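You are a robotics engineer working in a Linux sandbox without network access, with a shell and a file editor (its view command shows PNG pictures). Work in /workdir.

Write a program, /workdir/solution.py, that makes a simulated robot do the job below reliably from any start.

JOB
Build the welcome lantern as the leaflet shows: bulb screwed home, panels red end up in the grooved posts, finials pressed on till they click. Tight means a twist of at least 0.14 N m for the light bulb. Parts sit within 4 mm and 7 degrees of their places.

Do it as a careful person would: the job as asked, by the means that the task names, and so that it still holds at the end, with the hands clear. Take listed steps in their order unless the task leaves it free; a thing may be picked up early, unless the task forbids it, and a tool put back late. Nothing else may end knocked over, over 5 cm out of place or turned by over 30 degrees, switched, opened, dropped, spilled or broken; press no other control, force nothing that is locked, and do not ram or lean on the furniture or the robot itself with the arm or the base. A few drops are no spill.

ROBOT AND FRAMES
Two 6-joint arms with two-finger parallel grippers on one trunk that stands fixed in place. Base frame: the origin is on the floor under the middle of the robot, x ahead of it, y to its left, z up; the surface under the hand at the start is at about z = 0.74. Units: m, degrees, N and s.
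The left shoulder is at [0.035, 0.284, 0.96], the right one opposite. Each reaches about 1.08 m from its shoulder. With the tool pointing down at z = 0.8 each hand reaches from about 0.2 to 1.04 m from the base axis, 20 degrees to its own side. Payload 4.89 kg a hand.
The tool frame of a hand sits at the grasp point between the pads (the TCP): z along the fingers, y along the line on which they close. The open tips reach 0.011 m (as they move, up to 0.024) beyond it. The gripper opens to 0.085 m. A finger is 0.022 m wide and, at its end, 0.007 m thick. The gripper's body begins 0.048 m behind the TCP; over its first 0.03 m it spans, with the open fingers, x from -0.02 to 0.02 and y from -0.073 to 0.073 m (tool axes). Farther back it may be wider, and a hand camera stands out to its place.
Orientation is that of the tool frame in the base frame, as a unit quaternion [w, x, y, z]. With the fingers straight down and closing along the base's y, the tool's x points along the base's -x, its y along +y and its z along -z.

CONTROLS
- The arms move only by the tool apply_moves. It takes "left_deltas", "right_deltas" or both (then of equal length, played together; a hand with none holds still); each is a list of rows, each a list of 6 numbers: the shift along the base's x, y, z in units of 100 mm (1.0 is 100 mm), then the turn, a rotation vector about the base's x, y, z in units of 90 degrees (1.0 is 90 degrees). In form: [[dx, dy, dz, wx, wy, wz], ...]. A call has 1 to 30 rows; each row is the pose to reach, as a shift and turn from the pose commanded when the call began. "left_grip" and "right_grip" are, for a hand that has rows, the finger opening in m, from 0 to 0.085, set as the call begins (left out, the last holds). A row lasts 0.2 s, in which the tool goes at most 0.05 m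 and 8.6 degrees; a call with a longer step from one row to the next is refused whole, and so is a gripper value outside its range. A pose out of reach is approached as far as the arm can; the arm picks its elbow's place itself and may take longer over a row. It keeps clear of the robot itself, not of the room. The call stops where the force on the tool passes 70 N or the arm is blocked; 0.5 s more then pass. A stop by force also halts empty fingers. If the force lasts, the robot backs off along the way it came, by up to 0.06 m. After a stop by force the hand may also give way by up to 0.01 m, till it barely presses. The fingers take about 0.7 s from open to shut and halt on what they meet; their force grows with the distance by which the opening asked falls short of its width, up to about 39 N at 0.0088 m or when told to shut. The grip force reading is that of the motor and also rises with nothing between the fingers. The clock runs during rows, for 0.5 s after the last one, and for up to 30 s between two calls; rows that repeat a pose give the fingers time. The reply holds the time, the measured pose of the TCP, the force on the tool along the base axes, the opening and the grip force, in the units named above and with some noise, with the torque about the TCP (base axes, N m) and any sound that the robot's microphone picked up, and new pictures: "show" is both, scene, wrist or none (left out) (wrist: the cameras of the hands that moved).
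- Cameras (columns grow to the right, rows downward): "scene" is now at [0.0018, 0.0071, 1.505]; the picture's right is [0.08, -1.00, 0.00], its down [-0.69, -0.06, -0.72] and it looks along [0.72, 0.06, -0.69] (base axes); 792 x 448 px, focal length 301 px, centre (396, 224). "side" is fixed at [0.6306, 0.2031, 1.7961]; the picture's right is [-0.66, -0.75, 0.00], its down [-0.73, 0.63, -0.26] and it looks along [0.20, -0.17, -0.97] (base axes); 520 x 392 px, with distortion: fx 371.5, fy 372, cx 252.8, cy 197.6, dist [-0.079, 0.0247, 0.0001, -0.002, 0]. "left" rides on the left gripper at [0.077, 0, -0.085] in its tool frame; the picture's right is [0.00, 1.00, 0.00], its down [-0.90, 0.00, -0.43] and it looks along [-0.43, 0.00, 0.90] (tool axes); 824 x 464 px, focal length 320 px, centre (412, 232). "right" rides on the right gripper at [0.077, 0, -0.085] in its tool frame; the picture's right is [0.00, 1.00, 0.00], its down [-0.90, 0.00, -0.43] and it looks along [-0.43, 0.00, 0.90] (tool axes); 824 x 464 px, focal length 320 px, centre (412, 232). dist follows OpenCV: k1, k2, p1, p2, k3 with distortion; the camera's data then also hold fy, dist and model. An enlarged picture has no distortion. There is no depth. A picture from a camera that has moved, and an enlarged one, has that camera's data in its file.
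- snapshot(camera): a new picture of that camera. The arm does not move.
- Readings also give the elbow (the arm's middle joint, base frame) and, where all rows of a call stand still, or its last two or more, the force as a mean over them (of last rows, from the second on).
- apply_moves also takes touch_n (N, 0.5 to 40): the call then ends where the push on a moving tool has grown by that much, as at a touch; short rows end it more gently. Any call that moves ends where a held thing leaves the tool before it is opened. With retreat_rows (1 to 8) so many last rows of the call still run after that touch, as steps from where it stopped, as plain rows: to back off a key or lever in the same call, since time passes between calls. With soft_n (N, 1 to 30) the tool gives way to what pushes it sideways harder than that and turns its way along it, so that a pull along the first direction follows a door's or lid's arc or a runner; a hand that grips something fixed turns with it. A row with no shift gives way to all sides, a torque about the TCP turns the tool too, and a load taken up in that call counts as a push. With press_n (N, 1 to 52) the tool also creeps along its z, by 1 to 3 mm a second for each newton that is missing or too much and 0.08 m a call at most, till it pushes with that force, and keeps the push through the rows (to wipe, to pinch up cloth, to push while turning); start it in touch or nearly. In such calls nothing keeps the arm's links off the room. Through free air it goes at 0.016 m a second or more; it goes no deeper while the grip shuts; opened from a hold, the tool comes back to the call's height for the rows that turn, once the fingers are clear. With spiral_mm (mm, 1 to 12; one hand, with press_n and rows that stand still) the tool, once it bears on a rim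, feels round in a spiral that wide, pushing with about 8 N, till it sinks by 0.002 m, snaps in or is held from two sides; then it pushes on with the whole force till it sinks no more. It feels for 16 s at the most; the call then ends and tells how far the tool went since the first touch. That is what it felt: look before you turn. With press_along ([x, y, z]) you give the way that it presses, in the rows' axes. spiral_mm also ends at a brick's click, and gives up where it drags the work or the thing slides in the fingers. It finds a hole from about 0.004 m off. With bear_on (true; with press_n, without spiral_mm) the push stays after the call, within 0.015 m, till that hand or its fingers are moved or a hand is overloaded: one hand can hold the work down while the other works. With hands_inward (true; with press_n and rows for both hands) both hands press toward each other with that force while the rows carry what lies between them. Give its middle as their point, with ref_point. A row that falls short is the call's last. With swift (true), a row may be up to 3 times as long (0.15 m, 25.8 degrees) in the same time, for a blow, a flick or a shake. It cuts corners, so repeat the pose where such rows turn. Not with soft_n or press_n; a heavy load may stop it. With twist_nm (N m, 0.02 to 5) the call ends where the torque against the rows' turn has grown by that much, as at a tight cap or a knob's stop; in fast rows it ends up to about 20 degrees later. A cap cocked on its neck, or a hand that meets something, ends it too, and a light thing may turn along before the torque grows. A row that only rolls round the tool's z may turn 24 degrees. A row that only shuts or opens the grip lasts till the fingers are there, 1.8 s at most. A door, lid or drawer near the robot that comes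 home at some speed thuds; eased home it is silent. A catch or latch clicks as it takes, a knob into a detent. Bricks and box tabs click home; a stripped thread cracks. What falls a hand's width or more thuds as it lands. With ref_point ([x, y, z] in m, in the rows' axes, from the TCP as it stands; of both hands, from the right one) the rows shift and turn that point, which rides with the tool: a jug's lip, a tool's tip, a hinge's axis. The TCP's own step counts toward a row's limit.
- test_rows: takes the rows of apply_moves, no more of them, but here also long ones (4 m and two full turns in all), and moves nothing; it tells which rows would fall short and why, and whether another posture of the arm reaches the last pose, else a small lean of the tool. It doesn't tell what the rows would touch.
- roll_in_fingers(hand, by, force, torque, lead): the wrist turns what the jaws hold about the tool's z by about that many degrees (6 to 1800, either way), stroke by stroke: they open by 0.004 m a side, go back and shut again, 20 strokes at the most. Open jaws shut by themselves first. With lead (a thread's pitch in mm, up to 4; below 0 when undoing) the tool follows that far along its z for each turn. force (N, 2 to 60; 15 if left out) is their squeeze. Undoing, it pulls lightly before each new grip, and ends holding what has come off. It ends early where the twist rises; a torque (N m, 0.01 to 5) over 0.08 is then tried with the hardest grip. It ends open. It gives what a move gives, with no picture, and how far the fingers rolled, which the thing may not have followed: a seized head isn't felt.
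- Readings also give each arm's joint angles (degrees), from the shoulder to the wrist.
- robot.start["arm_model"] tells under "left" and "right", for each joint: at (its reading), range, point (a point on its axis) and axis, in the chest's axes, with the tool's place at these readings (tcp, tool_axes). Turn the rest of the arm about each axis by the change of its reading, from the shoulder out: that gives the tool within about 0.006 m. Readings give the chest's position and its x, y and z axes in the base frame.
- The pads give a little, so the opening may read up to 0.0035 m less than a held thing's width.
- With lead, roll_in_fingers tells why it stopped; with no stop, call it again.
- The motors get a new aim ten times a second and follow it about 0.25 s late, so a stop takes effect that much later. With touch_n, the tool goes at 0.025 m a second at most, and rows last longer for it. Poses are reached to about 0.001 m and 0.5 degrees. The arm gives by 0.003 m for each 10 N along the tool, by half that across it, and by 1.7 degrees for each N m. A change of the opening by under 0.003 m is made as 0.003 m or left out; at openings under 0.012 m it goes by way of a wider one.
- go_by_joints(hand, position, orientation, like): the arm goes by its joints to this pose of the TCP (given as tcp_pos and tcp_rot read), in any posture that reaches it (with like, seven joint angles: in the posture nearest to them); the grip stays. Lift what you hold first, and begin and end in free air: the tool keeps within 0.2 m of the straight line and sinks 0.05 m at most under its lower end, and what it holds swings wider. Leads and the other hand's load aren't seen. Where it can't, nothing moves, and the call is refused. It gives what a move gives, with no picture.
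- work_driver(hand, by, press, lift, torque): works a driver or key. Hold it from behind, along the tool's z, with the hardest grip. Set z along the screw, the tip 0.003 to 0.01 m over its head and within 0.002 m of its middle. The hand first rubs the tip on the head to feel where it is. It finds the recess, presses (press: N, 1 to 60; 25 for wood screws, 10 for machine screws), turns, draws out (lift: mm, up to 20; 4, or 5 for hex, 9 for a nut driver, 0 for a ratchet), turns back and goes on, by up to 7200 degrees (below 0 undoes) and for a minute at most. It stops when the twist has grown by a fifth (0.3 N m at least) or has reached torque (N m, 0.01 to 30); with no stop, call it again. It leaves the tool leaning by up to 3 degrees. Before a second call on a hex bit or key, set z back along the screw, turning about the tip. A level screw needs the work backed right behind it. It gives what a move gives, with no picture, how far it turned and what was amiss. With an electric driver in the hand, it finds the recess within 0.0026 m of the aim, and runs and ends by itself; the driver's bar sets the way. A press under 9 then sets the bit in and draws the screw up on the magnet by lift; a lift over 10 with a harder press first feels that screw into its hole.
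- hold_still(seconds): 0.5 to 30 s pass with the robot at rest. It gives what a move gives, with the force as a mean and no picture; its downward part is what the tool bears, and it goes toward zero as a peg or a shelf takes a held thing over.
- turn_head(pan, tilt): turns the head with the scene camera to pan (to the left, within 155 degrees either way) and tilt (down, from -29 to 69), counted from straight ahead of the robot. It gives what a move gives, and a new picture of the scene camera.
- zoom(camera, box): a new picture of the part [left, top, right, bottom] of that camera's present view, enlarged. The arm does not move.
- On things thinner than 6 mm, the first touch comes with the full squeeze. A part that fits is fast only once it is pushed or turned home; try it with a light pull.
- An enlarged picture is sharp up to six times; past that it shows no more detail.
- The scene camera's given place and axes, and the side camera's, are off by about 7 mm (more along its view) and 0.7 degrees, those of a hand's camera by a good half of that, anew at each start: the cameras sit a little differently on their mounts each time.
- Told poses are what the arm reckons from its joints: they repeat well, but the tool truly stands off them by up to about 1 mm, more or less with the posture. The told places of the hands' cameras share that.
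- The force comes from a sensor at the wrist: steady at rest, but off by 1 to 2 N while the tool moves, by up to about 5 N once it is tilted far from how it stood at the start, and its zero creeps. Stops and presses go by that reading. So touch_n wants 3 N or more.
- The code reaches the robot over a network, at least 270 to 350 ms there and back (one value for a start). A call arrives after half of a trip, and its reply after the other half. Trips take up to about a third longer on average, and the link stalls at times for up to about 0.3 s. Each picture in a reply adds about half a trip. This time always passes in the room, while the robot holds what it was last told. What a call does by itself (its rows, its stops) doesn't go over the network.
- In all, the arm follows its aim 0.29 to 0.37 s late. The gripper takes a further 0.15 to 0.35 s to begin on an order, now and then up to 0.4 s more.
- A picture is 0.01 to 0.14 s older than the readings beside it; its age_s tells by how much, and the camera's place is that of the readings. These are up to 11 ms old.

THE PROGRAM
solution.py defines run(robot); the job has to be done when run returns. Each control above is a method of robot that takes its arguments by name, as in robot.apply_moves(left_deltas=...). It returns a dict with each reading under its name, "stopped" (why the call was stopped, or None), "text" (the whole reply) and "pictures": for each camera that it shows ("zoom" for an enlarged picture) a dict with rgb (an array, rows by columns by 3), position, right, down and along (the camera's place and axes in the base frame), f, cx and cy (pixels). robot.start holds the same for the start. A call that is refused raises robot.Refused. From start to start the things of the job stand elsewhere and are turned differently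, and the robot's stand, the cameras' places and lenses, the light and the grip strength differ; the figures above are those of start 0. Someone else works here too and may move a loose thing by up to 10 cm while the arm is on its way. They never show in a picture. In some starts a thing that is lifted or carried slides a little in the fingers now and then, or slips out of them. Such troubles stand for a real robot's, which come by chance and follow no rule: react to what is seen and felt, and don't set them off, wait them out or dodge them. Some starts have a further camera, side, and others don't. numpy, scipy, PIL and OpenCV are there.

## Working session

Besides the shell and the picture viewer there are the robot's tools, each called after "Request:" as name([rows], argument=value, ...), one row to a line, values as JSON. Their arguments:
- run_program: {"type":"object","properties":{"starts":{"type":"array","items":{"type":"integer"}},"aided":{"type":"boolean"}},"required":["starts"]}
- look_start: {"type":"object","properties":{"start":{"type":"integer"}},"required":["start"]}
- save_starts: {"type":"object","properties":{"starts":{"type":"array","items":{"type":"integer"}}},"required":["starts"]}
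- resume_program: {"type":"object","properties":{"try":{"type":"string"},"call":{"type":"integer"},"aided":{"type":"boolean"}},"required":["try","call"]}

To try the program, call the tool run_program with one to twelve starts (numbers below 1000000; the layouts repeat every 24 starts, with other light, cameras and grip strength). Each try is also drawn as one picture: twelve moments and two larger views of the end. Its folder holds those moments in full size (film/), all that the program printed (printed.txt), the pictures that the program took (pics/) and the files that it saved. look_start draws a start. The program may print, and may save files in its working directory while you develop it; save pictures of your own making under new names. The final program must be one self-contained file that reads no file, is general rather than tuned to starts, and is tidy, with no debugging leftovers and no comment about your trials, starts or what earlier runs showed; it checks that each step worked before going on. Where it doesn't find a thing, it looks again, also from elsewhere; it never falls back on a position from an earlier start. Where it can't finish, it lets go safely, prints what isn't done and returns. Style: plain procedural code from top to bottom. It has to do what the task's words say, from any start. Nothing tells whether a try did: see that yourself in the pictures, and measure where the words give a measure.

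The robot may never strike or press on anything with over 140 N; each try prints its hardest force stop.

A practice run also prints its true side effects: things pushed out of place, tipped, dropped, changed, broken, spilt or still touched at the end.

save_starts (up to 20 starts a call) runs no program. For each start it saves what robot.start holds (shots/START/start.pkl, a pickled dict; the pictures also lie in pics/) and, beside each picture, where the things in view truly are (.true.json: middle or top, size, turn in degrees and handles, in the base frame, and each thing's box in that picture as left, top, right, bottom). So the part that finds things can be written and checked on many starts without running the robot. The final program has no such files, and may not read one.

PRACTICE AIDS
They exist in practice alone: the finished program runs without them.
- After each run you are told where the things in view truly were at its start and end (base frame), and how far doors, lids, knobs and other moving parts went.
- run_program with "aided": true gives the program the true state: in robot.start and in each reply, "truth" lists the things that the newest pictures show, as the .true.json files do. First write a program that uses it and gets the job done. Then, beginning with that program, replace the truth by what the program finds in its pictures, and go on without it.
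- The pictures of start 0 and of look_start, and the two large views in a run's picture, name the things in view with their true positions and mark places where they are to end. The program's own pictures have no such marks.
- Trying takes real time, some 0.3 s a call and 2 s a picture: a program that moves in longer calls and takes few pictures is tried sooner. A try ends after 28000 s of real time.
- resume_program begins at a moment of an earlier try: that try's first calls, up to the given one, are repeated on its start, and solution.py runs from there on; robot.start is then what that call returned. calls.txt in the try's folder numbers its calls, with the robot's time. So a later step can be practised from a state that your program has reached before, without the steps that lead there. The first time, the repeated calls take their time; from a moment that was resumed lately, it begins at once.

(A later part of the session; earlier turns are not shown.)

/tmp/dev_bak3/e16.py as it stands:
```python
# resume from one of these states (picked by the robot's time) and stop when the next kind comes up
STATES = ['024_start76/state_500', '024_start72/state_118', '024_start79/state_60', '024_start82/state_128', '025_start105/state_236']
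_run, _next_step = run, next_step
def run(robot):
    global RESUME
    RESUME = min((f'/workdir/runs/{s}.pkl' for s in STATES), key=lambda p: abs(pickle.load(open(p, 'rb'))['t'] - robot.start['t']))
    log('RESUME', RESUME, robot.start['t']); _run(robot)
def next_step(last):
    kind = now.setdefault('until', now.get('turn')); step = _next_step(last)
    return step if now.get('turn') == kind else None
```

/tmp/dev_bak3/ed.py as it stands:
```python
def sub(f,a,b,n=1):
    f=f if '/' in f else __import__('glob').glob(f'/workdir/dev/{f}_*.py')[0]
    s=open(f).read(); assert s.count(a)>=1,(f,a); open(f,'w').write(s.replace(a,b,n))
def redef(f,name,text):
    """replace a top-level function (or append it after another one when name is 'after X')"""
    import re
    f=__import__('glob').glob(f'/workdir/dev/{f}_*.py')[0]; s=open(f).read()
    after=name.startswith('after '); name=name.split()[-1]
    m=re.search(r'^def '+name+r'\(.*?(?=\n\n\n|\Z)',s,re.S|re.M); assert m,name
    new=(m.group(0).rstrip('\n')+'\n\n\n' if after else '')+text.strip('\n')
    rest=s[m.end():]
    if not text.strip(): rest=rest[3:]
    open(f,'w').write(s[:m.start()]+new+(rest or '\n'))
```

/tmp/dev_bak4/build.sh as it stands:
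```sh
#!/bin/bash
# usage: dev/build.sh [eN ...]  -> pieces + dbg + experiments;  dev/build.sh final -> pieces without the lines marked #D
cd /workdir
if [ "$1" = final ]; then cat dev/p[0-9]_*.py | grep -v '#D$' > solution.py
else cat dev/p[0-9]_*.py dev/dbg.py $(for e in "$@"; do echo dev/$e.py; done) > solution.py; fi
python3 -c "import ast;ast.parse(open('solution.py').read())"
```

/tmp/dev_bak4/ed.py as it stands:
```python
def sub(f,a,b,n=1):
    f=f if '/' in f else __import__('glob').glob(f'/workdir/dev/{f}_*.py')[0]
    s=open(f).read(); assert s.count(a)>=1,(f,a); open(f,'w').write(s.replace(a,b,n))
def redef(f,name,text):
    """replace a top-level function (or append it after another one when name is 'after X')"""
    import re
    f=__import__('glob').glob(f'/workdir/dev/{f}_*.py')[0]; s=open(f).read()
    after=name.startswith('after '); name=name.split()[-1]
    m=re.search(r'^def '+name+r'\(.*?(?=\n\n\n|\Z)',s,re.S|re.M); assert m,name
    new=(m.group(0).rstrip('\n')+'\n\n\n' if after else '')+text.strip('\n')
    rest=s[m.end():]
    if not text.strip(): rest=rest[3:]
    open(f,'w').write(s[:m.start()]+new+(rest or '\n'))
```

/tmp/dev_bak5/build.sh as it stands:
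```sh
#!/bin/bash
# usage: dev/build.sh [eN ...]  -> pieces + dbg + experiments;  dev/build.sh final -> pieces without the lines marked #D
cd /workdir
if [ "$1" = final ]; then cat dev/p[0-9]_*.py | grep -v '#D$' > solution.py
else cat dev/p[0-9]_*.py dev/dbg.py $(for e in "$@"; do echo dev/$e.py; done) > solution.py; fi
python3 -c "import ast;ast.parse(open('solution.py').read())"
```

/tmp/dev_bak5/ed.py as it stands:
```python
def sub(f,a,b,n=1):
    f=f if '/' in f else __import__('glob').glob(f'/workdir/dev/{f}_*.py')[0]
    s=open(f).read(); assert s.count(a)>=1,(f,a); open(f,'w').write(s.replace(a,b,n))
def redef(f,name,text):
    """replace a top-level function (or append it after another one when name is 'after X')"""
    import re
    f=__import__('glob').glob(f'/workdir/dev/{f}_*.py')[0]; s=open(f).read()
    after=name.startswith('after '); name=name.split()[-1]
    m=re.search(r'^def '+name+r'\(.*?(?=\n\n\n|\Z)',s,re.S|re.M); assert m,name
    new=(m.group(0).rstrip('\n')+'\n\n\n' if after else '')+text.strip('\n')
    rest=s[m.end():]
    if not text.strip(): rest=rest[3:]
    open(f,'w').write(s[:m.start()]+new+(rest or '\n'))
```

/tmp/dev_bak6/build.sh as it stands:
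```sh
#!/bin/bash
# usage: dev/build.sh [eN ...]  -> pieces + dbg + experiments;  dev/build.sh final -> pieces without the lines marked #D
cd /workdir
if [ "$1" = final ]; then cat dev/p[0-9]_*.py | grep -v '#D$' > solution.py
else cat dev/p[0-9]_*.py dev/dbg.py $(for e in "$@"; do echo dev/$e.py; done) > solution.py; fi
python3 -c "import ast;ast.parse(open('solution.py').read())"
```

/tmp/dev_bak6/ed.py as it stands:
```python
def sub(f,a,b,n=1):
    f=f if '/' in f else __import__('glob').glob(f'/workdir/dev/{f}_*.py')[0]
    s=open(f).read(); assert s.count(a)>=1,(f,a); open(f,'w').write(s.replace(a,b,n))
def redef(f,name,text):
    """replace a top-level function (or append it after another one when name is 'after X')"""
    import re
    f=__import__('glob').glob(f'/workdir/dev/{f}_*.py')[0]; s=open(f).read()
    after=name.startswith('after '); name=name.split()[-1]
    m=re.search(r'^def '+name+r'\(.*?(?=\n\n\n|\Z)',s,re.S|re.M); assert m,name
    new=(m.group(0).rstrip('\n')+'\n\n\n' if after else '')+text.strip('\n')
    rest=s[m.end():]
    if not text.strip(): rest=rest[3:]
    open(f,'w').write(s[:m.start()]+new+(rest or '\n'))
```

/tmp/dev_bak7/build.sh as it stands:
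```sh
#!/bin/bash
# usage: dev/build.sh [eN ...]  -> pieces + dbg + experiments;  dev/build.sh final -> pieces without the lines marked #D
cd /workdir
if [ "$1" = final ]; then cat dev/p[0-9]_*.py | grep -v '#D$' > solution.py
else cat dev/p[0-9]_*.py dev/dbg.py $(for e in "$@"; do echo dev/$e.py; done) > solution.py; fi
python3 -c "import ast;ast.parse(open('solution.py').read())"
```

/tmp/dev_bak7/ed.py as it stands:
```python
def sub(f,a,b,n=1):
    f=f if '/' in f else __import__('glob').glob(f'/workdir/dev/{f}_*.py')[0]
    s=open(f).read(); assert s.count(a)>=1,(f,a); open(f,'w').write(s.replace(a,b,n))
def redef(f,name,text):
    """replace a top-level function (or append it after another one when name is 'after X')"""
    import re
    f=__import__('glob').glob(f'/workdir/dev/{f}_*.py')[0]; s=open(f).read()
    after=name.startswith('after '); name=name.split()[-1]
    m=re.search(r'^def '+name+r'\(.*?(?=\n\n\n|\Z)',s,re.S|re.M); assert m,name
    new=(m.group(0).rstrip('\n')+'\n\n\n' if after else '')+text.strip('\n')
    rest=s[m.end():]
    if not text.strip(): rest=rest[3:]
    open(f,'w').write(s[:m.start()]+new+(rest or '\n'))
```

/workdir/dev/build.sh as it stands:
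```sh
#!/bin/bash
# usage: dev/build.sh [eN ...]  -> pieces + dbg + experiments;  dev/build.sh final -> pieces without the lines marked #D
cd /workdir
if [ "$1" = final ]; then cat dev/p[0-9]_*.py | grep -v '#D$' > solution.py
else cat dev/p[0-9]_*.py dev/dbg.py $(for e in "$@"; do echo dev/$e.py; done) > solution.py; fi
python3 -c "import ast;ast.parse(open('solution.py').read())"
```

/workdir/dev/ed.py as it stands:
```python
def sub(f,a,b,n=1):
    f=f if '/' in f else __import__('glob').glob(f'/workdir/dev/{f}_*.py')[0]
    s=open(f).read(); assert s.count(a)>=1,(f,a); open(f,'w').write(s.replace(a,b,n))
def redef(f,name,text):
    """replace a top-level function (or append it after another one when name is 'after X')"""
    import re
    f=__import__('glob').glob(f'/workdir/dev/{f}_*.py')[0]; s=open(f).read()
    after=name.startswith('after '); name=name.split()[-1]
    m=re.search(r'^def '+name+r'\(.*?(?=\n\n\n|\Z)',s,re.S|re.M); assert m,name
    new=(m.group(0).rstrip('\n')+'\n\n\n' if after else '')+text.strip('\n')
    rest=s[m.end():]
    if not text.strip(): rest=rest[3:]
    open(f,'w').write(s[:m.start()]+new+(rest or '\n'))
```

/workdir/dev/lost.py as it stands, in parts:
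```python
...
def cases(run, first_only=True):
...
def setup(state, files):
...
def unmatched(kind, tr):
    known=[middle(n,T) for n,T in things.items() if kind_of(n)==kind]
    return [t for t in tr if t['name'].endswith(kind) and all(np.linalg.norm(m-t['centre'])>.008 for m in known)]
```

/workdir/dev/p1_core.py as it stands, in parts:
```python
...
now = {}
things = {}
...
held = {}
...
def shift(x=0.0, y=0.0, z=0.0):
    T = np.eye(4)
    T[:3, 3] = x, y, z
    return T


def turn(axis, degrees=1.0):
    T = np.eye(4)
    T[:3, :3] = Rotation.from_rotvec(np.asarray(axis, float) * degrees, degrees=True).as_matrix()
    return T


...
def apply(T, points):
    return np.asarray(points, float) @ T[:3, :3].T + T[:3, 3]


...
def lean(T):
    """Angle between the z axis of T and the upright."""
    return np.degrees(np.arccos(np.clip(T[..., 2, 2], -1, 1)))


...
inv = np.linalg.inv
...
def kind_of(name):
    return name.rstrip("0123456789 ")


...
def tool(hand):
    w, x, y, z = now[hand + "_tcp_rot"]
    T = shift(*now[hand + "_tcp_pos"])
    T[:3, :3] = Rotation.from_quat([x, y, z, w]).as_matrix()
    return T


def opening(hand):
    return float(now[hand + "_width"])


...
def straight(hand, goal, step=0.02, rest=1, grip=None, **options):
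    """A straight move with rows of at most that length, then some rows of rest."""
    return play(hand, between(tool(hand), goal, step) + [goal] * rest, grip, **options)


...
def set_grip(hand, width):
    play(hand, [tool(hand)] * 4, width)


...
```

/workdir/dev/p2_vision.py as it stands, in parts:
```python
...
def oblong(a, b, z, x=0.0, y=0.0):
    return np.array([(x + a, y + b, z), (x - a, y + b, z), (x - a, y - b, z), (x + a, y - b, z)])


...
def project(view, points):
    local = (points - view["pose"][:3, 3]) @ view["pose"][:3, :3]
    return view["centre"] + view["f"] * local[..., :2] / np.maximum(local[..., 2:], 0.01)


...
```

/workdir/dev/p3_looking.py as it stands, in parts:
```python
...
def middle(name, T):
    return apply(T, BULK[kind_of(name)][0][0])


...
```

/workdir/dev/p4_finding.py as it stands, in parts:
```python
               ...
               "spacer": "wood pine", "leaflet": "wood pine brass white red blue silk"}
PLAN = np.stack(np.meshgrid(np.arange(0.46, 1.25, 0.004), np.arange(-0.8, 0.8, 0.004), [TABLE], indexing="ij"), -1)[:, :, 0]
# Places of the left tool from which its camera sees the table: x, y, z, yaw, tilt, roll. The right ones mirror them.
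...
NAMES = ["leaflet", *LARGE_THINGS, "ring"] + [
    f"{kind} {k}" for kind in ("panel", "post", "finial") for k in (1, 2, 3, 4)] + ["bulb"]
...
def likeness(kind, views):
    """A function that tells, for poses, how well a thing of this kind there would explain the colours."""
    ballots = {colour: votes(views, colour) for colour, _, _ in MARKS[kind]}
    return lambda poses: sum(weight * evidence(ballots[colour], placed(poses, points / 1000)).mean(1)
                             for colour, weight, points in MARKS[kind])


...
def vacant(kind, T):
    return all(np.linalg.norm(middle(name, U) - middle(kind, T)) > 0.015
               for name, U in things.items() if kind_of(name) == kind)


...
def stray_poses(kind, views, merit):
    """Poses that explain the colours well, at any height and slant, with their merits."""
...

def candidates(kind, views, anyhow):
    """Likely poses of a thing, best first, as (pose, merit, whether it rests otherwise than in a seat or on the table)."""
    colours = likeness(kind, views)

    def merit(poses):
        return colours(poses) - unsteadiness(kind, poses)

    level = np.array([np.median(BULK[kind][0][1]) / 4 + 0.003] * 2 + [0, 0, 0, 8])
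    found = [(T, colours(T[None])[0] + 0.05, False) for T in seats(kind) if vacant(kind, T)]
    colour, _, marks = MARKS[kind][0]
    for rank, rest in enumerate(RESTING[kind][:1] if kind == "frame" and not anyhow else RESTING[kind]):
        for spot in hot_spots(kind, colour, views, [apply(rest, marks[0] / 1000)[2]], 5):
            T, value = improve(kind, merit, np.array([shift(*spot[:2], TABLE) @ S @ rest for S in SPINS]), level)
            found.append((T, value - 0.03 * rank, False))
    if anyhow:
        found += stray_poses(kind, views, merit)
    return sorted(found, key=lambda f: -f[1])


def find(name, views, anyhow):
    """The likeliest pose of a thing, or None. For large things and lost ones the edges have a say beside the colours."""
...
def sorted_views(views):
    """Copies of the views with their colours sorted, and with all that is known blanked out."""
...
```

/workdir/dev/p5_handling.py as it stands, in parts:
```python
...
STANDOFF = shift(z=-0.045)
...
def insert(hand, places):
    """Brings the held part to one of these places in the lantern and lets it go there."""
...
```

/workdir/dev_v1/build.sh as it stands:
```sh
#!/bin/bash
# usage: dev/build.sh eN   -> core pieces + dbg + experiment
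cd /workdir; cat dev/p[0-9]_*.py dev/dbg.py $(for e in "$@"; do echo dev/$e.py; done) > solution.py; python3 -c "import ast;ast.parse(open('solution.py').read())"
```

```bash
cd /workdir && python3 - <<'E'
import sys; sys.path.insert(0,'dev')
from ed import *
sub('p4','''def candidates(kind, views, anyhow):''','''def silk_poses(view):
    """Poses of the panels whose silk the view shows whole, worked out from its four corners."""
    red, blue = (view["colours"][colour] > 0.5 for colour in ("red", "blue"))
    silk = cv2.morphologyEx((red | blue).astype(np.uint8), cv2.MORPH_CLOSE, np.ones((5, 5)))
    patches = [c for c in cv2.findContours(silk, cv2.RETR_EXTERNAL, cv2.CHAIN_APPROX_NONE)[0] if cv2.contourArea(c) > 1200]
    for patch in patches:
        corners = cv2.approxPolyN(patch, 4).reshape(4, 2)
        for first in range(4) if cv2.contourArea(patch) > 0.85 * cv2.contourArea(corners) else ():
            pixels = np.roll(corners, first, 0) + 0.5
            _, turned, place = cv2.solvePnP(SILK_CORNERS, (pixels - view["centre"]) / view["f"], np.eye(3), None,
                                            flags=cv2.SOLVEPNP_IPPE)
            T = view["pose"] @ shift(*place[:, 0]) @ turn(turned[:, 0], np.degrees(1))
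            if abs(project(view, apply(T, SILK_CORNERS)) - pixels).max() < 4:
                yield T


def candidates(kind, views, anyhow):''')
sub('p4','''        found += stray_poses(kind, views, merit)
''','''        found += stray_poses(kind, views, merit)
    if anyhow and kind == "panel":
        found += [(T, colours(T[None])[0] + 0.2, True) for view in views for T in silk_poses(view) if vacant(kind, T)]
''')
sub('p4','''PLAN = np.stack(''','''SILK_CORNERS = oblong(41.7, 56.85, 0, 0, -64.15)[:, [0, 2, 1]] / 1000
PLAN = np.stack(''')
E
sed -n 61,66p dev/p1_core.py
cat > dev/t32.py <<'E'
exec(open('/workdir/dev/lost.py').read())
for run in sys.argv[1:]:
    for g,state,files in cases(run, False):
        vs,tr=setup(state,files) if pickle.load(open(files[0],'rb')).get('truth') else (None,None)
        if vs is None: continue
        lost=[n for n in NAMES if n not in things and kind_of(n)=='panel']
        if not lost: continue
        ts=unmatched('panel',tr); V=sorted_views(vs); col=likeness('panel',V); out=[]
        for v in V:
            for T in silk_poses(v):
                if vacant('panel',T) and col(T[None])[0]>.25 and ts:
                    t=min(ts,key=lambda t:np.linalg.norm(middle('panel',T)-t['centre']))
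                    out.append('%.2f/%.0fmm/%.0f'%(col(T[None])[0],1000*np.linalg.norm(middle('panel',T)-t['centre']),min(abs(lean(T)-t['tilt']),abs(180-lean(T)-t['tilt']))))
        print(run,g,[(np.round(t['centre'],2).tolist(),t['tilt']) for t in ts],' '.join(out),flush=True)
E
cat dev/par.sh; time python3 dev/t32.py 025_start99 025_start103 037_start{36,37,39,40,42,44,45} 040_start{112,113,117,118,119} 2>&1 | cut -c1-200
```

```text
def turn(axis, degrees=1.0):
    T = np.eye(4)
    T[:3, :3] = Rotation.from_rotvec(np.asarray(axis, float) * degrees, degrees=True).as_matrix()
    return T


#!/bin/bash
# usage: dev/par.sh script.py args...  (splits args over two processes)
s=$1; shift; a=(); b=(); i=0
for x in "$@"; do if (( i % 2 )); then b+=($x); else a+=($x); fi; i=$((i+1)); done
export OMP_NUM_THREADS=1
python3 $s "${a[@]}" > /tmp/a.txt 2>&1 & python3 $s "${b[@]}" > /tmp/b.txt 2>&1; wait; cat /tmp/a.txt /tmp/b.txt
025_start99 1 [([0.93, -0.3, 0.77], 90)] 0.56/63mm/19 0.73/50mm/1 0.51/63mm/19 0.50/50mm/1 0.53/15mm/6 0.86/15mm/6
025_start103 1 [([0.76, -0.14, 0.76], 93)] 0.29/93mm/28 0.60/35mm/1 0.34/129mm/86 0.84/10mm/2 0.30/10mm/2 0.27/21mm/1 0.73/21mm/1
037_start36 2 [([0.72, -0.29, 0.76], 101)] 0.29/27mm/2 0.66/27mm/2 0.63/19mm/2 0.70/16mm/1
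037_start36 4 [([0.73, -0.31, 0.75], 101)] 0.28/25mm/1 0.25/161mm/13 0.67/25mm/1 0.81/19mm/19 0.72/19mm/1
037_start37 1 [([0.7, 0.05, 0.82], 90)] 0.26/105mm/88 0.33/12mm/1 0.28/111mm/70 0.76/12mm/1 0.35/110mm/70 0.33/29mm/0 0.68/29mm/0
037_start39 7 [([0.85, 0.13, 0.74], 90)] 0.56/32mm/1 0.63/21mm/1 0.65/23mm/1
037_start40 7 [([0.67, -0.11, 0.78], 105)] 0.38/21mm/2 0.73/21mm/2 0.62/26mm/2 0.31/14mm/0 0.77/14mm/0
037_start40 10 [([0.66, -0.12, 0.76], 95)] 0.36/114mm/47 0.30/115mm/47 0.68/13mm/1 0.25/17mm/3 0.72/17mm/3
037_start42 1 [([0.88, -0.09, 0.77], 90)] 0.59/27mm/34 0.46/45mm/1 0.46/27mm/34 0.38/45mm/1 0.32/125mm/21 0.82/34mm/1 0.35/126mm/21 0.49/34mm/1 0.45/17mm/1 0.82/16mm/1 0.81/23mm/3 0.42/23mm/3
037_start44 5 [([1.02, -0.19, 0.76], 97)] 
037_start44 9 [([1.02, -0.19, 0.76], 99)] 0.40/58mm/3 0.38/38mm/0 0.33/58mm/3 0.67/37mm/0 0.59/20mm/3 0.53/41mm/13 0.31/51mm/2 0.44/40mm/13 0.60/51mm/2
037_start45 3 [([0.73, 0.16, 0.75], 80)] 0.68/31mm/2 0.37/66mm/16 0.39/66mm/16 0.67/17mm/1 0.31/89mm/23 0.74/19mm/4 0.26/19mm/4 0.34/240mm/79 0.67/23mm/3 0.31/23mm/3
037_start45 5 [([0.86, 0.15, 0.0], 90)] 
037_start45 9 [([0.86, 0.15, 0.0], 90)] 
037_start45 12 [([0.86, 0.15, 0.0], 90)] 
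037_start45 16 [([0.86, 0.15, 0.0], 90)] 
037_start45 17 [([0.86, 0.15, 0.0], 90)] 
037_start45 20 [([0.86, 0.15, 0.0], 90)] 
037_start45 25 [([0.86, 0.15, 0.0], 90)] 
040_start112 1 [([0.68, -0.04, 0.83], 0)] 0.48/116mm/85 0.46/115mm/85 0.63/14mm/1 0.47/113mm/88 0.39/14mm/1 0.55/113mm/88
040_start113 4 [([0.9, -0.23, 0.82], 28)] 0.27/53mm/6 0.42/101mm/61 0.61/15mm/1 0.37/101mm/61 0.36/15mm/1 0.41/23mm/3 0.46/23mm/3
040_start113 5 [([0.9, -0.23, 0.82], 28)] 0.46/102mm/55 0.64/15mm/1 0.39/102mm/55 0.37/15mm/1 0.36/37mm/2 0.43/37mm/2
040_start113 6 [([0.9, -0.23, 0.82], 28)] 0.64/13mm/1 0.38/12mm/1 0.39/9mm/1 0.26/73mm/38 0.55/10mm/1
040_start113 7 [([0.9, -0.23, 0.82], 28)] 0.36/1mm/7 0.62/1mm/7 0.66/16mm/1 0.37/16mm/1 0.25/84mm/39 0.33/32mm/1 0.28/85mm/39 0.51/32mm/1
040_start113 12 [([0.89, -0.14, 0.82], 15)] 0.38/96mm/62 0.55/27mm/3 0.35/96mm/62 0.26/60mm/63 0.28/59mm/63
040_start117 2 [([0.94, -0.28, 0.81], 5)] 
040_start118 2 [([0.89, -0.24, 0.81], 5)] 
040_start118 3 [([0.87, -0.25, 0.77], 90)] 0.57/46mm/31 0.82/26mm/0 0.51/46mm/31 0.41/26mm/0 0.76/21mm/1 0.41/21mm/1 0.46/17mm/6 0.87/17mm/6 0.46/104mm/33 0.76/30mm/1 0.34/104mm/33 0.40/30mm/1
040_start119 2 [([1.04, -0.36, 0.76], 100)] 0.29/237mm/6 0.55/39mm/1 0.32/237mm/6 0.50/43mm/1 0.32/44mm/1 0.28/132mm/9 0.32/141mm/75 0.29/132mm/9 0.30/148mm/77 0.67/19mm/1
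040_start119 6 [([0.68, -0.01, 0.91], 75)] 
040_start119 7 [([0.68, -0.01, 0.91], 75)] 
040_start119 8 [([0.68, -0.01, 0.91], 75)] 0.31/90mm/74 0.32/222mm/10 0.43/129mm/35 0.38/222mm/10 0.33/129mm/35
040_start119 9 [([0.68, -0.01, 0.91], 75)] 0.32/89mm/75
040_start119 11 [([0.68, -0.01, 0.91], 75)] 
040_start119 12 [([0.68, -0.01, 0.91], 75)] 0.27/90mm/74 0.27/90mm/74
040_start119 13 [([0.68, -0.01, 0.91], 75)] 0.28/92mm/75 0.34/92mm/75
040_start119 14 [([0.68, -0.01, 0.91], 75)] 0.29/90mm/75
040_start119 15 [([0.68, -0.0, 0.91], 75)] 0.33/90mm/74
040_start119 16 [([0.68, -0.0, 0.91], 75)] 0.27/88mm/74 0.34/137mm/61 0.36/218mm/11 0.35/218mm/11
040_start119 17 [([0.68, -0.0, 0.91], 75)] 0.25/93mm/75
040_start119 18 [([0.68, -0.0, 0.91], 75)] 0.30/90mm/74
real	0m16.576s
user	0m14.878s
sys	0m0.720s
```

```bash
cd /workdir && cat > dev/t33.py <<'E'
exec(open('/workdir/dev/lost.py').read())
ims=[]
for run,G,ks in (('040_start119',6,(2,5)),('040_start113',4,(4,5))):
    for g,state,files in cases(run, False):
        if g!=G: continue
        vs,tr=setup(state,files); V=sorted_views(vs)
        for k in ks:
            v=V[k]; c=v['colours']
            m=np.dstack([c['blue']>.5,0*c['red'],c['red']>.5])*255
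            im=(0.45*v['rgb'][...,::-1].mean(2,keepdims=True)+0.55*m).astype(np.uint8)
            ims.append(im)
cv2.imwrite('/tmp/m.png',np.vstack([np.hstack(ims[:2]),np.hstack(ims[2:])]))
E
python3 dev/t33.py
```

```text
(no output)
```

View /tmp/m.png

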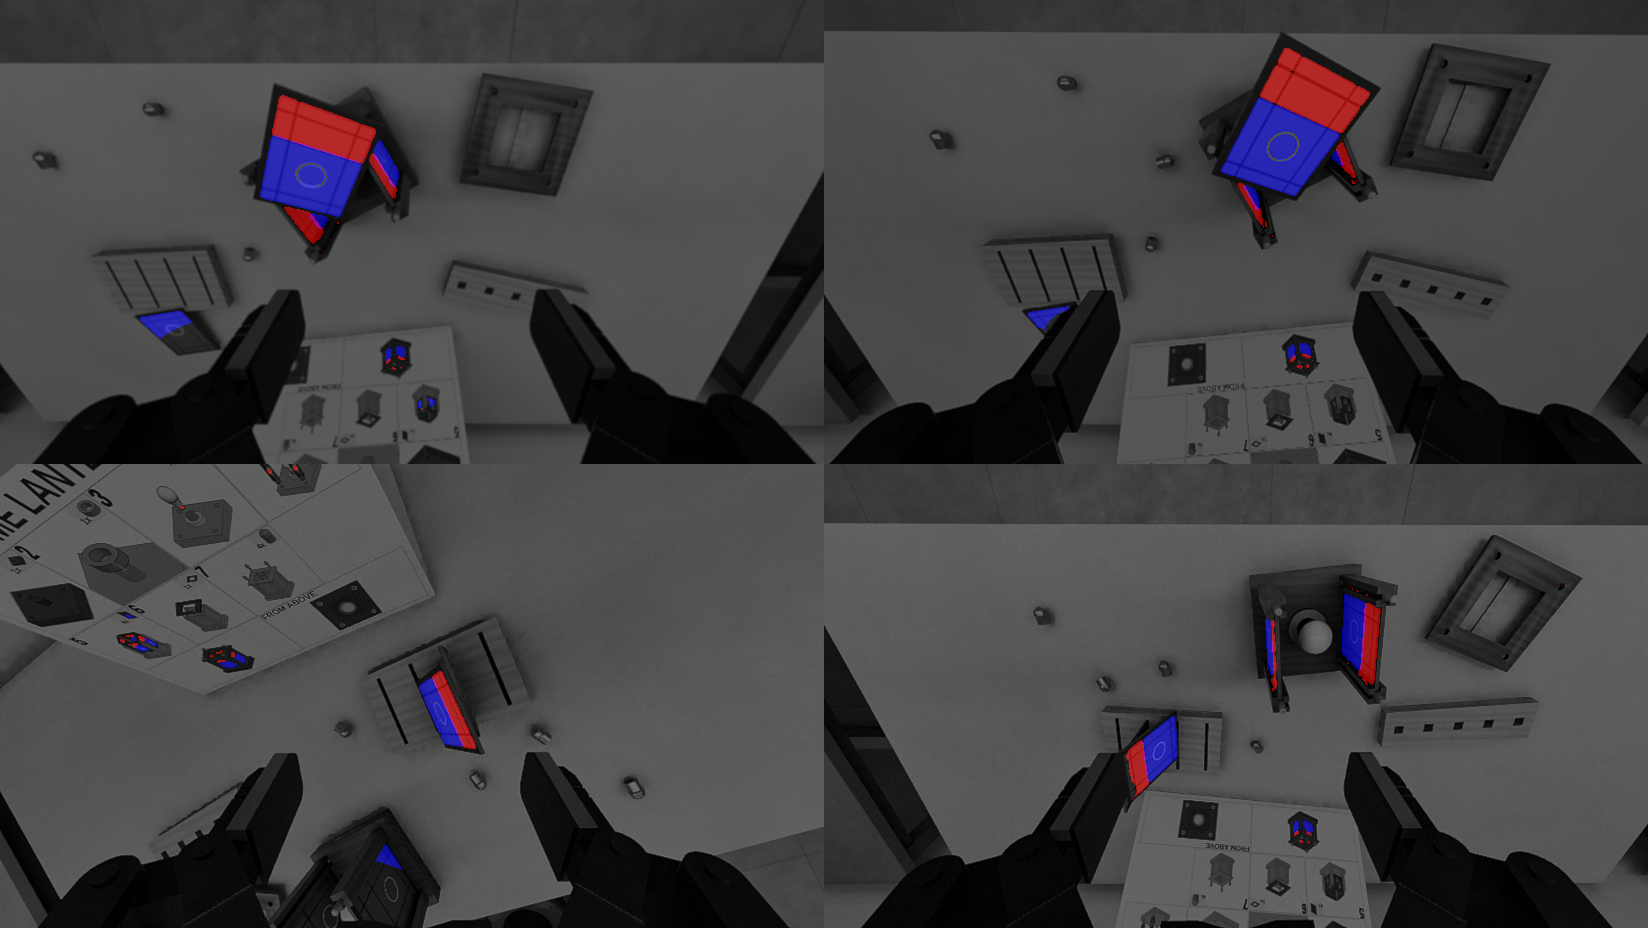

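```bash
cd /workdir && python3 - <<'E'
import sys; sys.path.insert(0,'dev')
from ed import *
sub('p4','''    red, blue = (view["colours"][colour] > 0.5 for colour in ("red", "blue"))
    silk = cv2.morphologyEx((red | blue).astype(np.uint8), cv2.MORPH_CLOSE, np.ones((5, 5)))
''','''    silk = cv2.erode((view["colours"]["red"] + view["colours"]["blue"] > 0.5).astype(np.uint8), np.ones((3, 3)))
''')
E
sed -i "s/if vacant('panel',T) and col(T\[None\])\[0\]>.25 and ts/if vacant('panel',T) and col(T[None])[0]>.5 and ts/" dev/t32.py
python3 dev/t32.py 025_start99 025_start103 037_start{36,37,39,40,42,44,45} 040_start{112,113,117,118,119} 2>&1 | grep -v "0.0\], 90" | cut -c1-200
```

```text
025_start99 1 [([0.93, -0.3, 0.77], 90)] 0.60/21mm/18 0.90/11mm/1 0.64/21mm/18 0.91/1mm/3
025_start103 1 [([0.76, -0.14, 0.76], 93)] 0.82/12mm/1 0.82/3mm/1 0.84/6mm/0
037_start36 2 [([0.72, -0.29, 0.76], 101)] 0.80/7mm/1 0.76/3mm/2 0.81/4mm/0
037_start36 4 [([0.73, -0.31, 0.75], 101)] 0.86/3mm/1 0.74/3mm/4 0.83/4mm/1
037_start37 1 [([0.7, 0.05, 0.82], 90)] 0.80/12mm/0
037_start39 7 [([0.85, 0.13, 0.74], 90)] 0.88/8mm/0 0.73/8mm/1 0.88/4mm/1
037_start40 7 [([0.67, -0.11, 0.78], 105)] 0.85/1mm/1 0.85/5mm/0 0.85/2mm/0
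037_start40 10 [([0.66, -0.12, 0.76], 95)] 0.64/11mm/0 0.84/2mm/2
037_start42 1 [([0.88, -0.09, 0.77], 90)] 0.60/6mm/18 0.79/17mm/1 0.71/6mm/18 0.89/9mm/0 0.91/2mm/2 0.90/6mm/2
037_start44 5 [([1.02, -0.19, 0.76], 97)] 0.88/7mm/1
037_start44 9 [([1.02, -0.19, 0.76], 99)] 0.87/2mm/1 0.84/7mm/2 0.81/10mm/2
037_start45 3 [([0.73, 0.16, 0.75], 80)] 0.88/4mm/0 0.77/4mm/1 0.84/1mm/0 0.61/4mm/46
040_start112 1 [([0.68, -0.04, 0.83], 0)] 0.72/4mm/1 0.52/128mm/88
040_start113 4 [([0.9, -0.23, 0.82], 28)] 0.66/2mm/0
040_start113 5 [([0.9, -0.23, 0.82], 28)] 0.70/3mm/0 0.67/4mm/0
040_start113 6 [([0.9, -0.23, 0.82], 28)] 0.72/2mm/0
040_start113 7 [([0.9, -0.23, 0.82], 28)] 0.70/7mm/0 0.71/7mm/0
040_start113 12 [([0.89, -0.14, 0.82], 15)] 0.65/10mm/3
040_start117 2 [([0.94, -0.28, 0.81], 5)] 
040_start118 2 [([0.89, -0.24, 0.81], 5)] 
040_start118 3 [([0.87, -0.25, 0.77], 90)] 0.67/20mm/31 0.89/4mm/0 0.53/20mm/31 0.90/3mm/1 0.90/4mm/3 0.90/5mm/1
040_start119 2 [([1.04, -0.36, 0.76], 100)] 0.83/8mm/1 0.82/1mm/1
040_start119 6 [([0.68, -0.01, 0.91], 75)] 0.76/9mm/0 0.76/5mm/0
040_start119 7 [([0.68, -0.01, 0.91], 75)] 0.77/7mm/0 0.78/4mm/0
040_start119 8 [([0.68, -0.01, 0.91], 75)] 0.76/5mm/0 0.75/3mm/0
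040_start119 9 [([0.68, -0.01, 0.91], 75)] 0.78/6mm/0 0.79/2mm/0
040_start119 11 [([0.68, -0.01, 0.91], 75)] 0.79/7mm/0 0.81/4mm/0
040_start119 12 [([0.68, -0.01, 0.91], 75)] 0.77/7mm/0 0.77/5mm/0
040_start119 13 [([0.68, -0.01, 0.91], 75)] 0.74/8mm/0 0.76/2mm/0
040_start119 14 [([0.68, -0.01, 0.91], 75)] 0.78/8mm/0 0.77/4mm/0
040_start119 15 [([0.68, -0.0, 0.91], 75)] 0.71/8mm/1 0.69/3mm/0
040_start119 16 [([0.68, -0.0, 0.91], 75)] 0.77/6mm/1 0.75/2mm/0
040_start119 17 [([0.68, -0.0, 0.91], 75)] 0.73/8mm/0 0.73/4mm/1
040_start119 18 [([0.68, -0.0, 0.91], 75)] 0.51/211mm/31 0.66/7mm/0 0.68/4mm/0
```

```bash
cd /workdir && cat > dev/t34.py <<'E'
exec(open('/workdir/dev/lost.py').read())
for run in sys.argv[1:]:
    n=0
    for g,state,files in cases(run, False):
        vs,tr=setup(state,files); t0=time.time()
        lost=[n for n in NAMES if n not in things and kind_of(n)=='panel']
        if not lost or n>4: continue
        ts=unmatched('panel',tr); L=[]
        if ts[0]['centre'][2]<.5: continue
        n+=1
        def log(*a): L.append(' '.join(map(str,a)))
        T=find(lost[-1],sorted_views(vs),True)
        print(run,g,L[-1] if L else None,'%.0fs'%(time.time()-t0),flush=True)
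E
dev/par.sh dev/t34.py 025_start99 025_start103 037_start{36,37,39,40,42,44,45} 040_start{112,113,117,118,119} 2>&1 | cut -c1-160; grep -A22 "DROPPED panel 3" runs/040_start113/log.txt | grep -v "still\|finial" | cut -c1-170
```

```text
025_start99 1   found panel 4 (0.920 -0.243 0.766) yaw -168 lean 90>102 score 1.99 err [0 0 0] yaw 12 tilt 90 6s
037_start36 2   found panel 3 (0.674 -0.335 0.743) yaw -44 lean 101>-134 score 1.87 err [ 0 -1  1] yaw -43 tilt 101 6s
037_start36 4   found panel 3 (0.677 -0.342 0.743) yaw -60 lean 101>-150 score 1.92 err [0 0 2] yaw -60 tilt 101 6s
037_start39 7   found panel 4 (0.871 0.186 0.744) yaw 157 lean 90>67 score 1.97 err [-1 -1  2] yaw -23 tilt 90 8s
037_start42 1   found panel 4 (0.875 -0.030 0.766) yaw -171 lean 90>99 score 1.96 err [1 1 0] yaw 9 tilt 90 6s
037_start45 3   found panel 2 (0.742 0.224 0.766) yaw 172 lean 80>81 score 1.83 err [0 0 2] yaw -9 tilt 80 7s
040_start113 4   found panel 3 (0.903 -0.260 0.877) yaw -1 lean 28>-85 score 1.63 err [0 0 0] yaw -2 tilt 28 6s
040_start113 5   found panel 3 (0.904 -0.260 0.877) yaw -2 lean 28>-85 score 1.68 err [0 0 0] yaw -2 tilt 28 6s
040_start113 6   found panel 3 (0.903 -0.260 0.877) yaw -2 lean 28>-85 score 1.68 err [ 0 -1  0] yaw -2 tilt 28 6s
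040_start113 7   found panel 3 (0.903 -0.261 0.876) yaw -2 lean 28>-85 score 1.67 err [ 0 -1  0] yaw -2 tilt 28 7s
040_start113 12   found panel 3 (0.902 -0.156 0.889) yaw 158 lean 16>-54 score 1.42 err [ 1 -3  9] yaw -22 tilt 15 7s
040_start118 2   found panel 2 (0.885 -0.243 0.888) yaw 25 lean 4>-71 score 1.37 err [-4  3 15] yaw 24 tilt 5 7s
040_start118 3   found panel 4 (0.825 -0.200 0.768) yaw -141 lean 90>129 score 1.98 err [-1 -1  1] yaw 39 tilt 90 7s
025_start103 1   found panel 4 (0.728 -0.199 0.755) yaw -27 lean 93>-118 score 1.86 err [-1  0  1] yaw 153 tilt 93 7s
037_start37 1   found panel 2 (0.653 0.005 0.823) yaw -42 lean 89>-130 score 1.70 err [-1  1  6] yaw 140 tilt 90 8s
037_start40 7   found panel 1 (0.649 -0.169 0.761) yaw -22 lean 106>-106 score 1.85 err [-1  0  1] yaw -22 tilt 105 7s
037_start40 10   found panel 1 (0.701 -0.165 0.753) yaw 40 lean 95>-49 score 1.86 err [0 0 0] yaw 40 tilt 95 7s
037_start44 5   found panel 3 (1.071 -0.224 0.762) yaw 64 lean 97>-29 score 1.76 err [-5 -1  5] yaw 63 tilt 97 6s
037_start44 9   found panel 3 (1.076 -0.224 0.747) yaw 62 lean 99>-29 score 1.87 err [-1  0  0] yaw 62 tilt 99 6s
040_start112 1   found panel 3 (0.676 -0.044 0.900) yaw 142 lean 0>-83 score 1.75 err [-1  0  2] yaw -37 tilt 0 10s
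040_start117 2   found panel 2 (0.942 -0.279 0.870) yaw 9 lean 5>99 score 1.48 err [ 3 -1 -2] yaw 10 tilt 5 9s
040_start119 2   found panel 1 (1.102 -0.344 0.744) yaw 102 lean 100>12 score 1.75 err [0 0 1] yaw 102 tilt 100 6s
040_start119 6   found panel 4 (0.620 0.022 0.927) yaw -113 lean 75>153 score 1.77 err [0 0 2] yaw -112 tilt 75 9s
040_start119 7   found panel 4 (0.621 0.022 0.927) yaw -112 lean 75>154 score 1.77 err [0 0 1] yaw -112 tilt 75 9s
040_start119 8   found panel 4 (0.621 0.022 0.927) yaw -113 lean 75>154 score 1.78 err [0 0 1] yaw -112 tilt 75 9s
040_start119 9   found panel 4 (0.621 0.022 0.927) yaw -112 lean 75>154 score 1.80 err [0 0 2] yaw -112 tilt 75 9s
DROPPED panel 3 at (0.892 -0.211 1.070) yaw -4 lean 3>-91
      > apply_moves 1305.5 None ['heard: thud']
TROUBLE panel 3 the panel was dropped for practice
STATE 490 1312.5
===== search 1312.5
    cand panel 3 (0.902 -0.256 0.875) yaw -2 lean 16>-102 merit 0.71 share 0.66 0 err [ 5 -9 -6] yaw -2 tilt 28
    cand panel 3 (0.972 -0.255 0.808) yaw -103 lean 91>-17 merit 0.63 share 0.46 0 err [ 10  -6 -12] yaw -2 tilt 28
    cand panel 3 (0.940 -0.258 0.847) yaw -169 lean 59>-33 merit 0.58 share 0.45 0 err [-7  2 -6] yaw -2 tilt 28
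    cand panel 3 (0.910 -0.236 0.844) yaw -3 lean 9>-102 merit 0.57 share 0.46 0 err [ 11   3 -39] yaw -2 tilt 28
    cand panel 3 (0.905 -0.214 0.844) yaw -21 lean 2>48 merit 0.54 share 0.48 0 err [  2  14 -40] yaw -2 tilt 28
    cand panel 3 (0.900 -0.231 0.868) yaw 154 lean 3>75 merit 0.49 share 0.47 0 err [ -1  -4 -16] yaw -2 tilt 28
  found panel 3 (0.902 -0.256 0.875) yaw -2 lean 16>-102 score 1.37 err [ 5 -9 -6] yaw -2 tilt 28
===== panel 3 1355.3
135 t1374 examine panel 3 right (0.901 -0.257 0.875) yaw -2 lean 16>-101 share 0.40 err [ 3 -9 -6] yaw -2 tilt 28
136 t1378 examine panel 3 right (0.900 -0.252 0.876) yaw -2 lean 17>-97 share 0.34 err [ 1 -4 -5] yaw -2 tilt 28
```

```bash
cd /workdir && cat dev/e16.py; grep -A75 "DROPPED panel 3" runs/040_start113/log.txt | grep -v "still\|finial\|cand" | tail -12 | cut -c1-170;  grep -B9 "did not close on the panel" runs/040_start113/log.txt | grep -v "still\|finial\|cand" | cut -c1-170; grep -B12 "cannot be brought" runs/040_start113/log.txt | cut -c1-170
```

```text
# resume from one of these states (picked by the robot's time) and stop when the next kind comes up
STATES = ['031_start128/state_705']
_run, _next_step = run, next_step
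def run(robot):
    global RESUME
    RESUME = min((f'/workdir/runs/{s}.pkl' for s in STATES), key=lambda p: abs(pickle.load(open(p, 'rb'))['t'] - robot.start['t']))
    log('RESUME', RESUME, robot.start['t']); _run(robot)
def next_step(last):
    kind = now.setdefault('until', now.get('turn')); step = _next_step(last)
    return step if now.get('turn') == kind else None
143 t1447 examine panel 3 right (0.903 -0.254 0.861) yaw 178 lean 18>-93 share 0.41 err [  3  -4 -19] yaw -2 tilt 28
144 t1452 examine panel 3 right (0.911 -0.256 0.861) yaw 178 lean 18>-93 share 0.31 err [ 11  -5 -19] yaw -2 tilt 28
TROUBLE panel 3 the panel is not where it was seen
STATE 532 1459.4
===== search 1459.4
  found panel 3 (0.906 -0.259 0.858) yaw -1 lean 31>-82 score 1.32 err [  1   3 -17] yaw -2 tilt 28
===== panel 3 1503.1
151 t1520 examine panel 3 right (0.908 -0.264 0.858) yaw -3 lean 31>-83 share 0.57 err [  3  -2 -17] yaw -2 tilt 28
152 t1524 examine panel 3 right (0.908 -0.265 0.858) yaw -3 lean 31>-83 share 0.49 err [  3  -3 -17] yaw -2 tilt 28
TROUBLE panel 3 the panel is not where it was seen
STATE 553 1532.4
===== search 1532.4
===== panel 4 1575.2
159 t1591 examine panel 4 right (0.909 -0.261 0.873) yaw -2 lean 0>0 share 0.82 err [-10  -4   0] yaw -4 tilt 5
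160 t1596 examine panel 4 right (0.919 -0.265 0.873) yaw -4 lean 5>-94 share 0.86 err [ 0 -2  0] yaw -4 tilt 5
161 t1601 examine panel 4 right (0.919 -0.265 0.873) yaw -4 lean 5>-94 share 0.70 err [ 0 -2  0] yaw -4 tilt 5
   grip panel 4 right (0.917 -0.265 0.874) yaw -5 lean 9>-149 [0.0002 0.0259]
   closed on panel 4 0.017 38.8 [-3.4  1.6  4.8] off [-0.0002  0.0014 -0.0018]
TROUBLE panel 4 the fingers did not close on the panel
--
===== panel 4 1772.2
176 t1792 examine panel 4 right (0.883 -0.173 0.872) yaw 156 lean 5>66 share 0.86 err [ 0 -1 -1] yaw -23 tilt 5
177 t1797 examine panel 4 right (0.884 -0.173 0.872) yaw 156 lean 5>66 share 0.85 err [ 0 -1 -1] yaw -23 tilt 5
178 t1801 examine panel 4 right (0.883 -0.173 0.872) yaw 156 lean 5>66 share 0.85 err [ 0 -2 -1] yaw -23 tilt 5
   grip panel 4 right (0.882 -0.172 0.873) yaw -23 lean 9>121 [0.0006 0.0256]
   touched [-0.0004 -0.0001 -0.0323] [-3.   0.1  1.2]
   closed on panel 4 0.0245 0.1 [-3.   0.1  1.2] off [-0.0004 -0.0001 -0.0323]
TROUBLE panel 4 the fingers did not close on the panel
--
===== panel 4 1862.9
185 t1874 examine panel 4 right (0.883 -0.173 0.872) yaw 156 lean 0>0 share 0.92 err [ 2  4 -1] yaw -23 tilt 5
186 t1879 examine panel 4 right (0.883 -0.173 0.873) yaw 156 lean 5>63 share 0.87 err [-1 -1  0] yaw -23 tilt 5
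187 t1884 examine panel 4 right (0.883 -0.173 0.873) yaw 156 lean 5>66 share 0.84 err [ 0 -1  0] yaw -23 tilt 5
   grip panel 4 right (0.860 -0.163 0.874) yaw -24 lean 5>66 [2.00e-04 3.23e-01]
   touched [ 0.     -0.0004 -0.0364] [-1.9  0.5  1.2]
   closed on panel 4 0.0236 0.0 [-1.9  0.5  1.2] off [ 0.     -0.0004 -0.0364]
TROUBLE panel 4 the fingers did not close on the panel
   lowered frame left 0.0007 [-0.7 -1.5  1.8] side [0.4 0.9 0.7]
238 t2262 seated frame left (0.711 0.001 0.909) yaw -84 lean 0>-38 share 0.83 err [0 0 1] yaw -84 tilt 0
239 t2262 seated frame right (0.711 -0.000 0.909) yaw -84 lean 0>-22 share 0.87 err [ 0 -1  1] yaw -84 tilt 0
===== finial 1 2262.4
240 t2273 examine finial 1 right (0.794 -0.212 0.748) yaw -167 lean 84>-167 share 0.92 err [ 1 -1  1] yaw 13 tilt 84
241 t2278 examine finial 1 right (0.794 -0.212 0.748) yaw -167 lean 84>-167 share 0.78 err [ 1 -1  1] yaw 13 tilt 84
242 t2281 examine finial 1 right (0.795 -0.213 0.748) yaw -167 lean 84>-167 share 0.87 err [ 1 -1  1] yaw 13 tilt 84
   grip finial 1 right (0.774 -0.217 0.770) yaw 13 lean 23>-167 [0.0007 0.054 ]
   closed on finial 1 0.0183 38.7 [-2.8 -0.6  1.5] off [ 0.0001 -0.0001 -0.0001]
    pin [-0.5 -0.5  0.1] 0.87
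246 t2308 held finial 1 left (0.664 -0.059 0.931) yaw 141 lean 10>-137 share 0.87 err [ 2 -1  0] yaw -35 tilt 12
    in-hand [ 1.9  3.2 -1.9] [-5.  -1.4 -8.9] base [ 2.3 -1. ] cam [ 2.6 -1.3 -0.3] share 0.72
TROUBLE finial 1 the finial cannot be brought to its place
```

```bash
cd /workdir; sed -i "s#^STATES = .*#STATES = ['040_start119/state_470', '040_start113/state_490']#" dev/e16.py && dev/build.sh e16 && cat > dev/e20.py <<'E'
# practice: the second post is taken by its pin, and the program is left to believe that it has slid there
_pick_up, _next_step = pick_up, next_step
def pick_up(hand, name, grip):
    if name != 'post 2' or now.get('pinned'): return _pick_up(hand, name, grip)
    now['pinned'] = True; T = things[name]
    high = shift(z=0.032) @ grip
    straight(hand, high @ STANDOFF); straight(hand, high, 0.004); set_grip(hand, 0); log('PIN', opening(hand))
    straight(hand, shift(z=0.03) @ high, 0.006); straight(hand, shift(-0.02, 0, 0.03) @ high, 0.006)
    del things[name]; now.update({"taken from": T, "held width": 0.02, 't grip': now['t']}); held[hand] = (name, inv(grip) @ T)
    straight(hand, shift(z=0.002) @ tool(hand))
def next_step(last):
    step = _next_step(last)
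    return None if now.get('turn') == 'panel' else step
E
```

```text
(no output)
```

Request:
resume_program(try="040_start119", call=470, aided=true)

```text
start 119: the program ran to its end; ended at 1842 s after 188 calls; force stops 0; side effects: none; picture: runs/041_start119/film.png
truly, at the start (base frame, m): lantern base middle [0.762, -0.002, 0.768], turned -49.0 degrees; brass ring middle [0.666, -0.202, 0.747], turned -12.0 degrees; grooved post middle [0.97, 0.371, 0.828], turned -104.0 degrees; silk panel middle [0.916, -0.273, 0.809], turned 4.0 degrees; grooved post middle [0.958, 0.323, 0.828], turned -14.0 degrees; silk panel middle [0.92, -0.323, 0.809], turned 4.0 degrees; grooved post middle [0.947, 0.274, 0.828], turned -104.0 degrees; silk panel middle [0.923, -0.373, 0.809], turned 4.0 degrees; grooved post middle [0.935, 0.225, 0.828], turned 76.0 degrees; silk panel middle [0.926, -0.417, 0.809], turned 4.0 degrees; top frame middle [0.677, 0.246, 0.758], turned -98.0 degrees; light bulb middle [0.987, 0.144, 0.756], turned 134.0 degrees; brass finial middle [0.872, -0.189, 0.749], turned 164.0 degrees; brass finial middle [0.738, -0.152, 0.749], turned -74.0 degrees; brass finial middle [0.638, -0.271, 0.752], turned -61.0 degrees; brass finial middle [0.708, -0.463, 0.749], turned 2.0 degrees
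truly, at the end (base frame, m): lantern base middle [0.71, -0.001, 0.768], turned -61.0 degrees; brass ring middle [0.71, -0.001, 0.777], turned 17.0 degrees; grooved post middle [0.635, 0.021, 0.836], turned -61.0 degrees; silk panel middle [0.682, 0.047, 0.834], turned 29.0 degrees; grooved post middle [0.731, 0.074, 0.836], turned -151.0 degrees; silk panel middle [0.757, 0.026, 0.834], turned -61.0 degrees; grooved post middle [0.785, -0.022, 0.836], turned 120.0 degrees; silk panel middle [0.737, -0.049, 0.834], turned 29.0 degrees; grooved post middle [0.689, -0.076, 0.836], turned 30.0 degrees; silk panel middle [0.662, -0.028, 0.834], turned -61.0 degrees; top frame middle [0.677, 0.246, 0.758], turned -98.0 degrees; light bulb middle [0.71, -0.001, 0.815], turned 64.0 degrees; brass finial middle [0.872, -0.189, 0.749], turned 164.0 degrees; brass finial middle [0.738, -0.152, 0.749], turned -74.0 degrees; brass finial middle [0.638, -0.271, 0.752], turned -61.0 degrees; brass finial middle [0.708, -0.463, 0.749], turned 2.0 degrees
Not done: frame, finial 1, finial 2, finial 3, finial 4
```

```bash
cd /workdir && dev/build.sh e20 && echo ok
```

```text
ok
```

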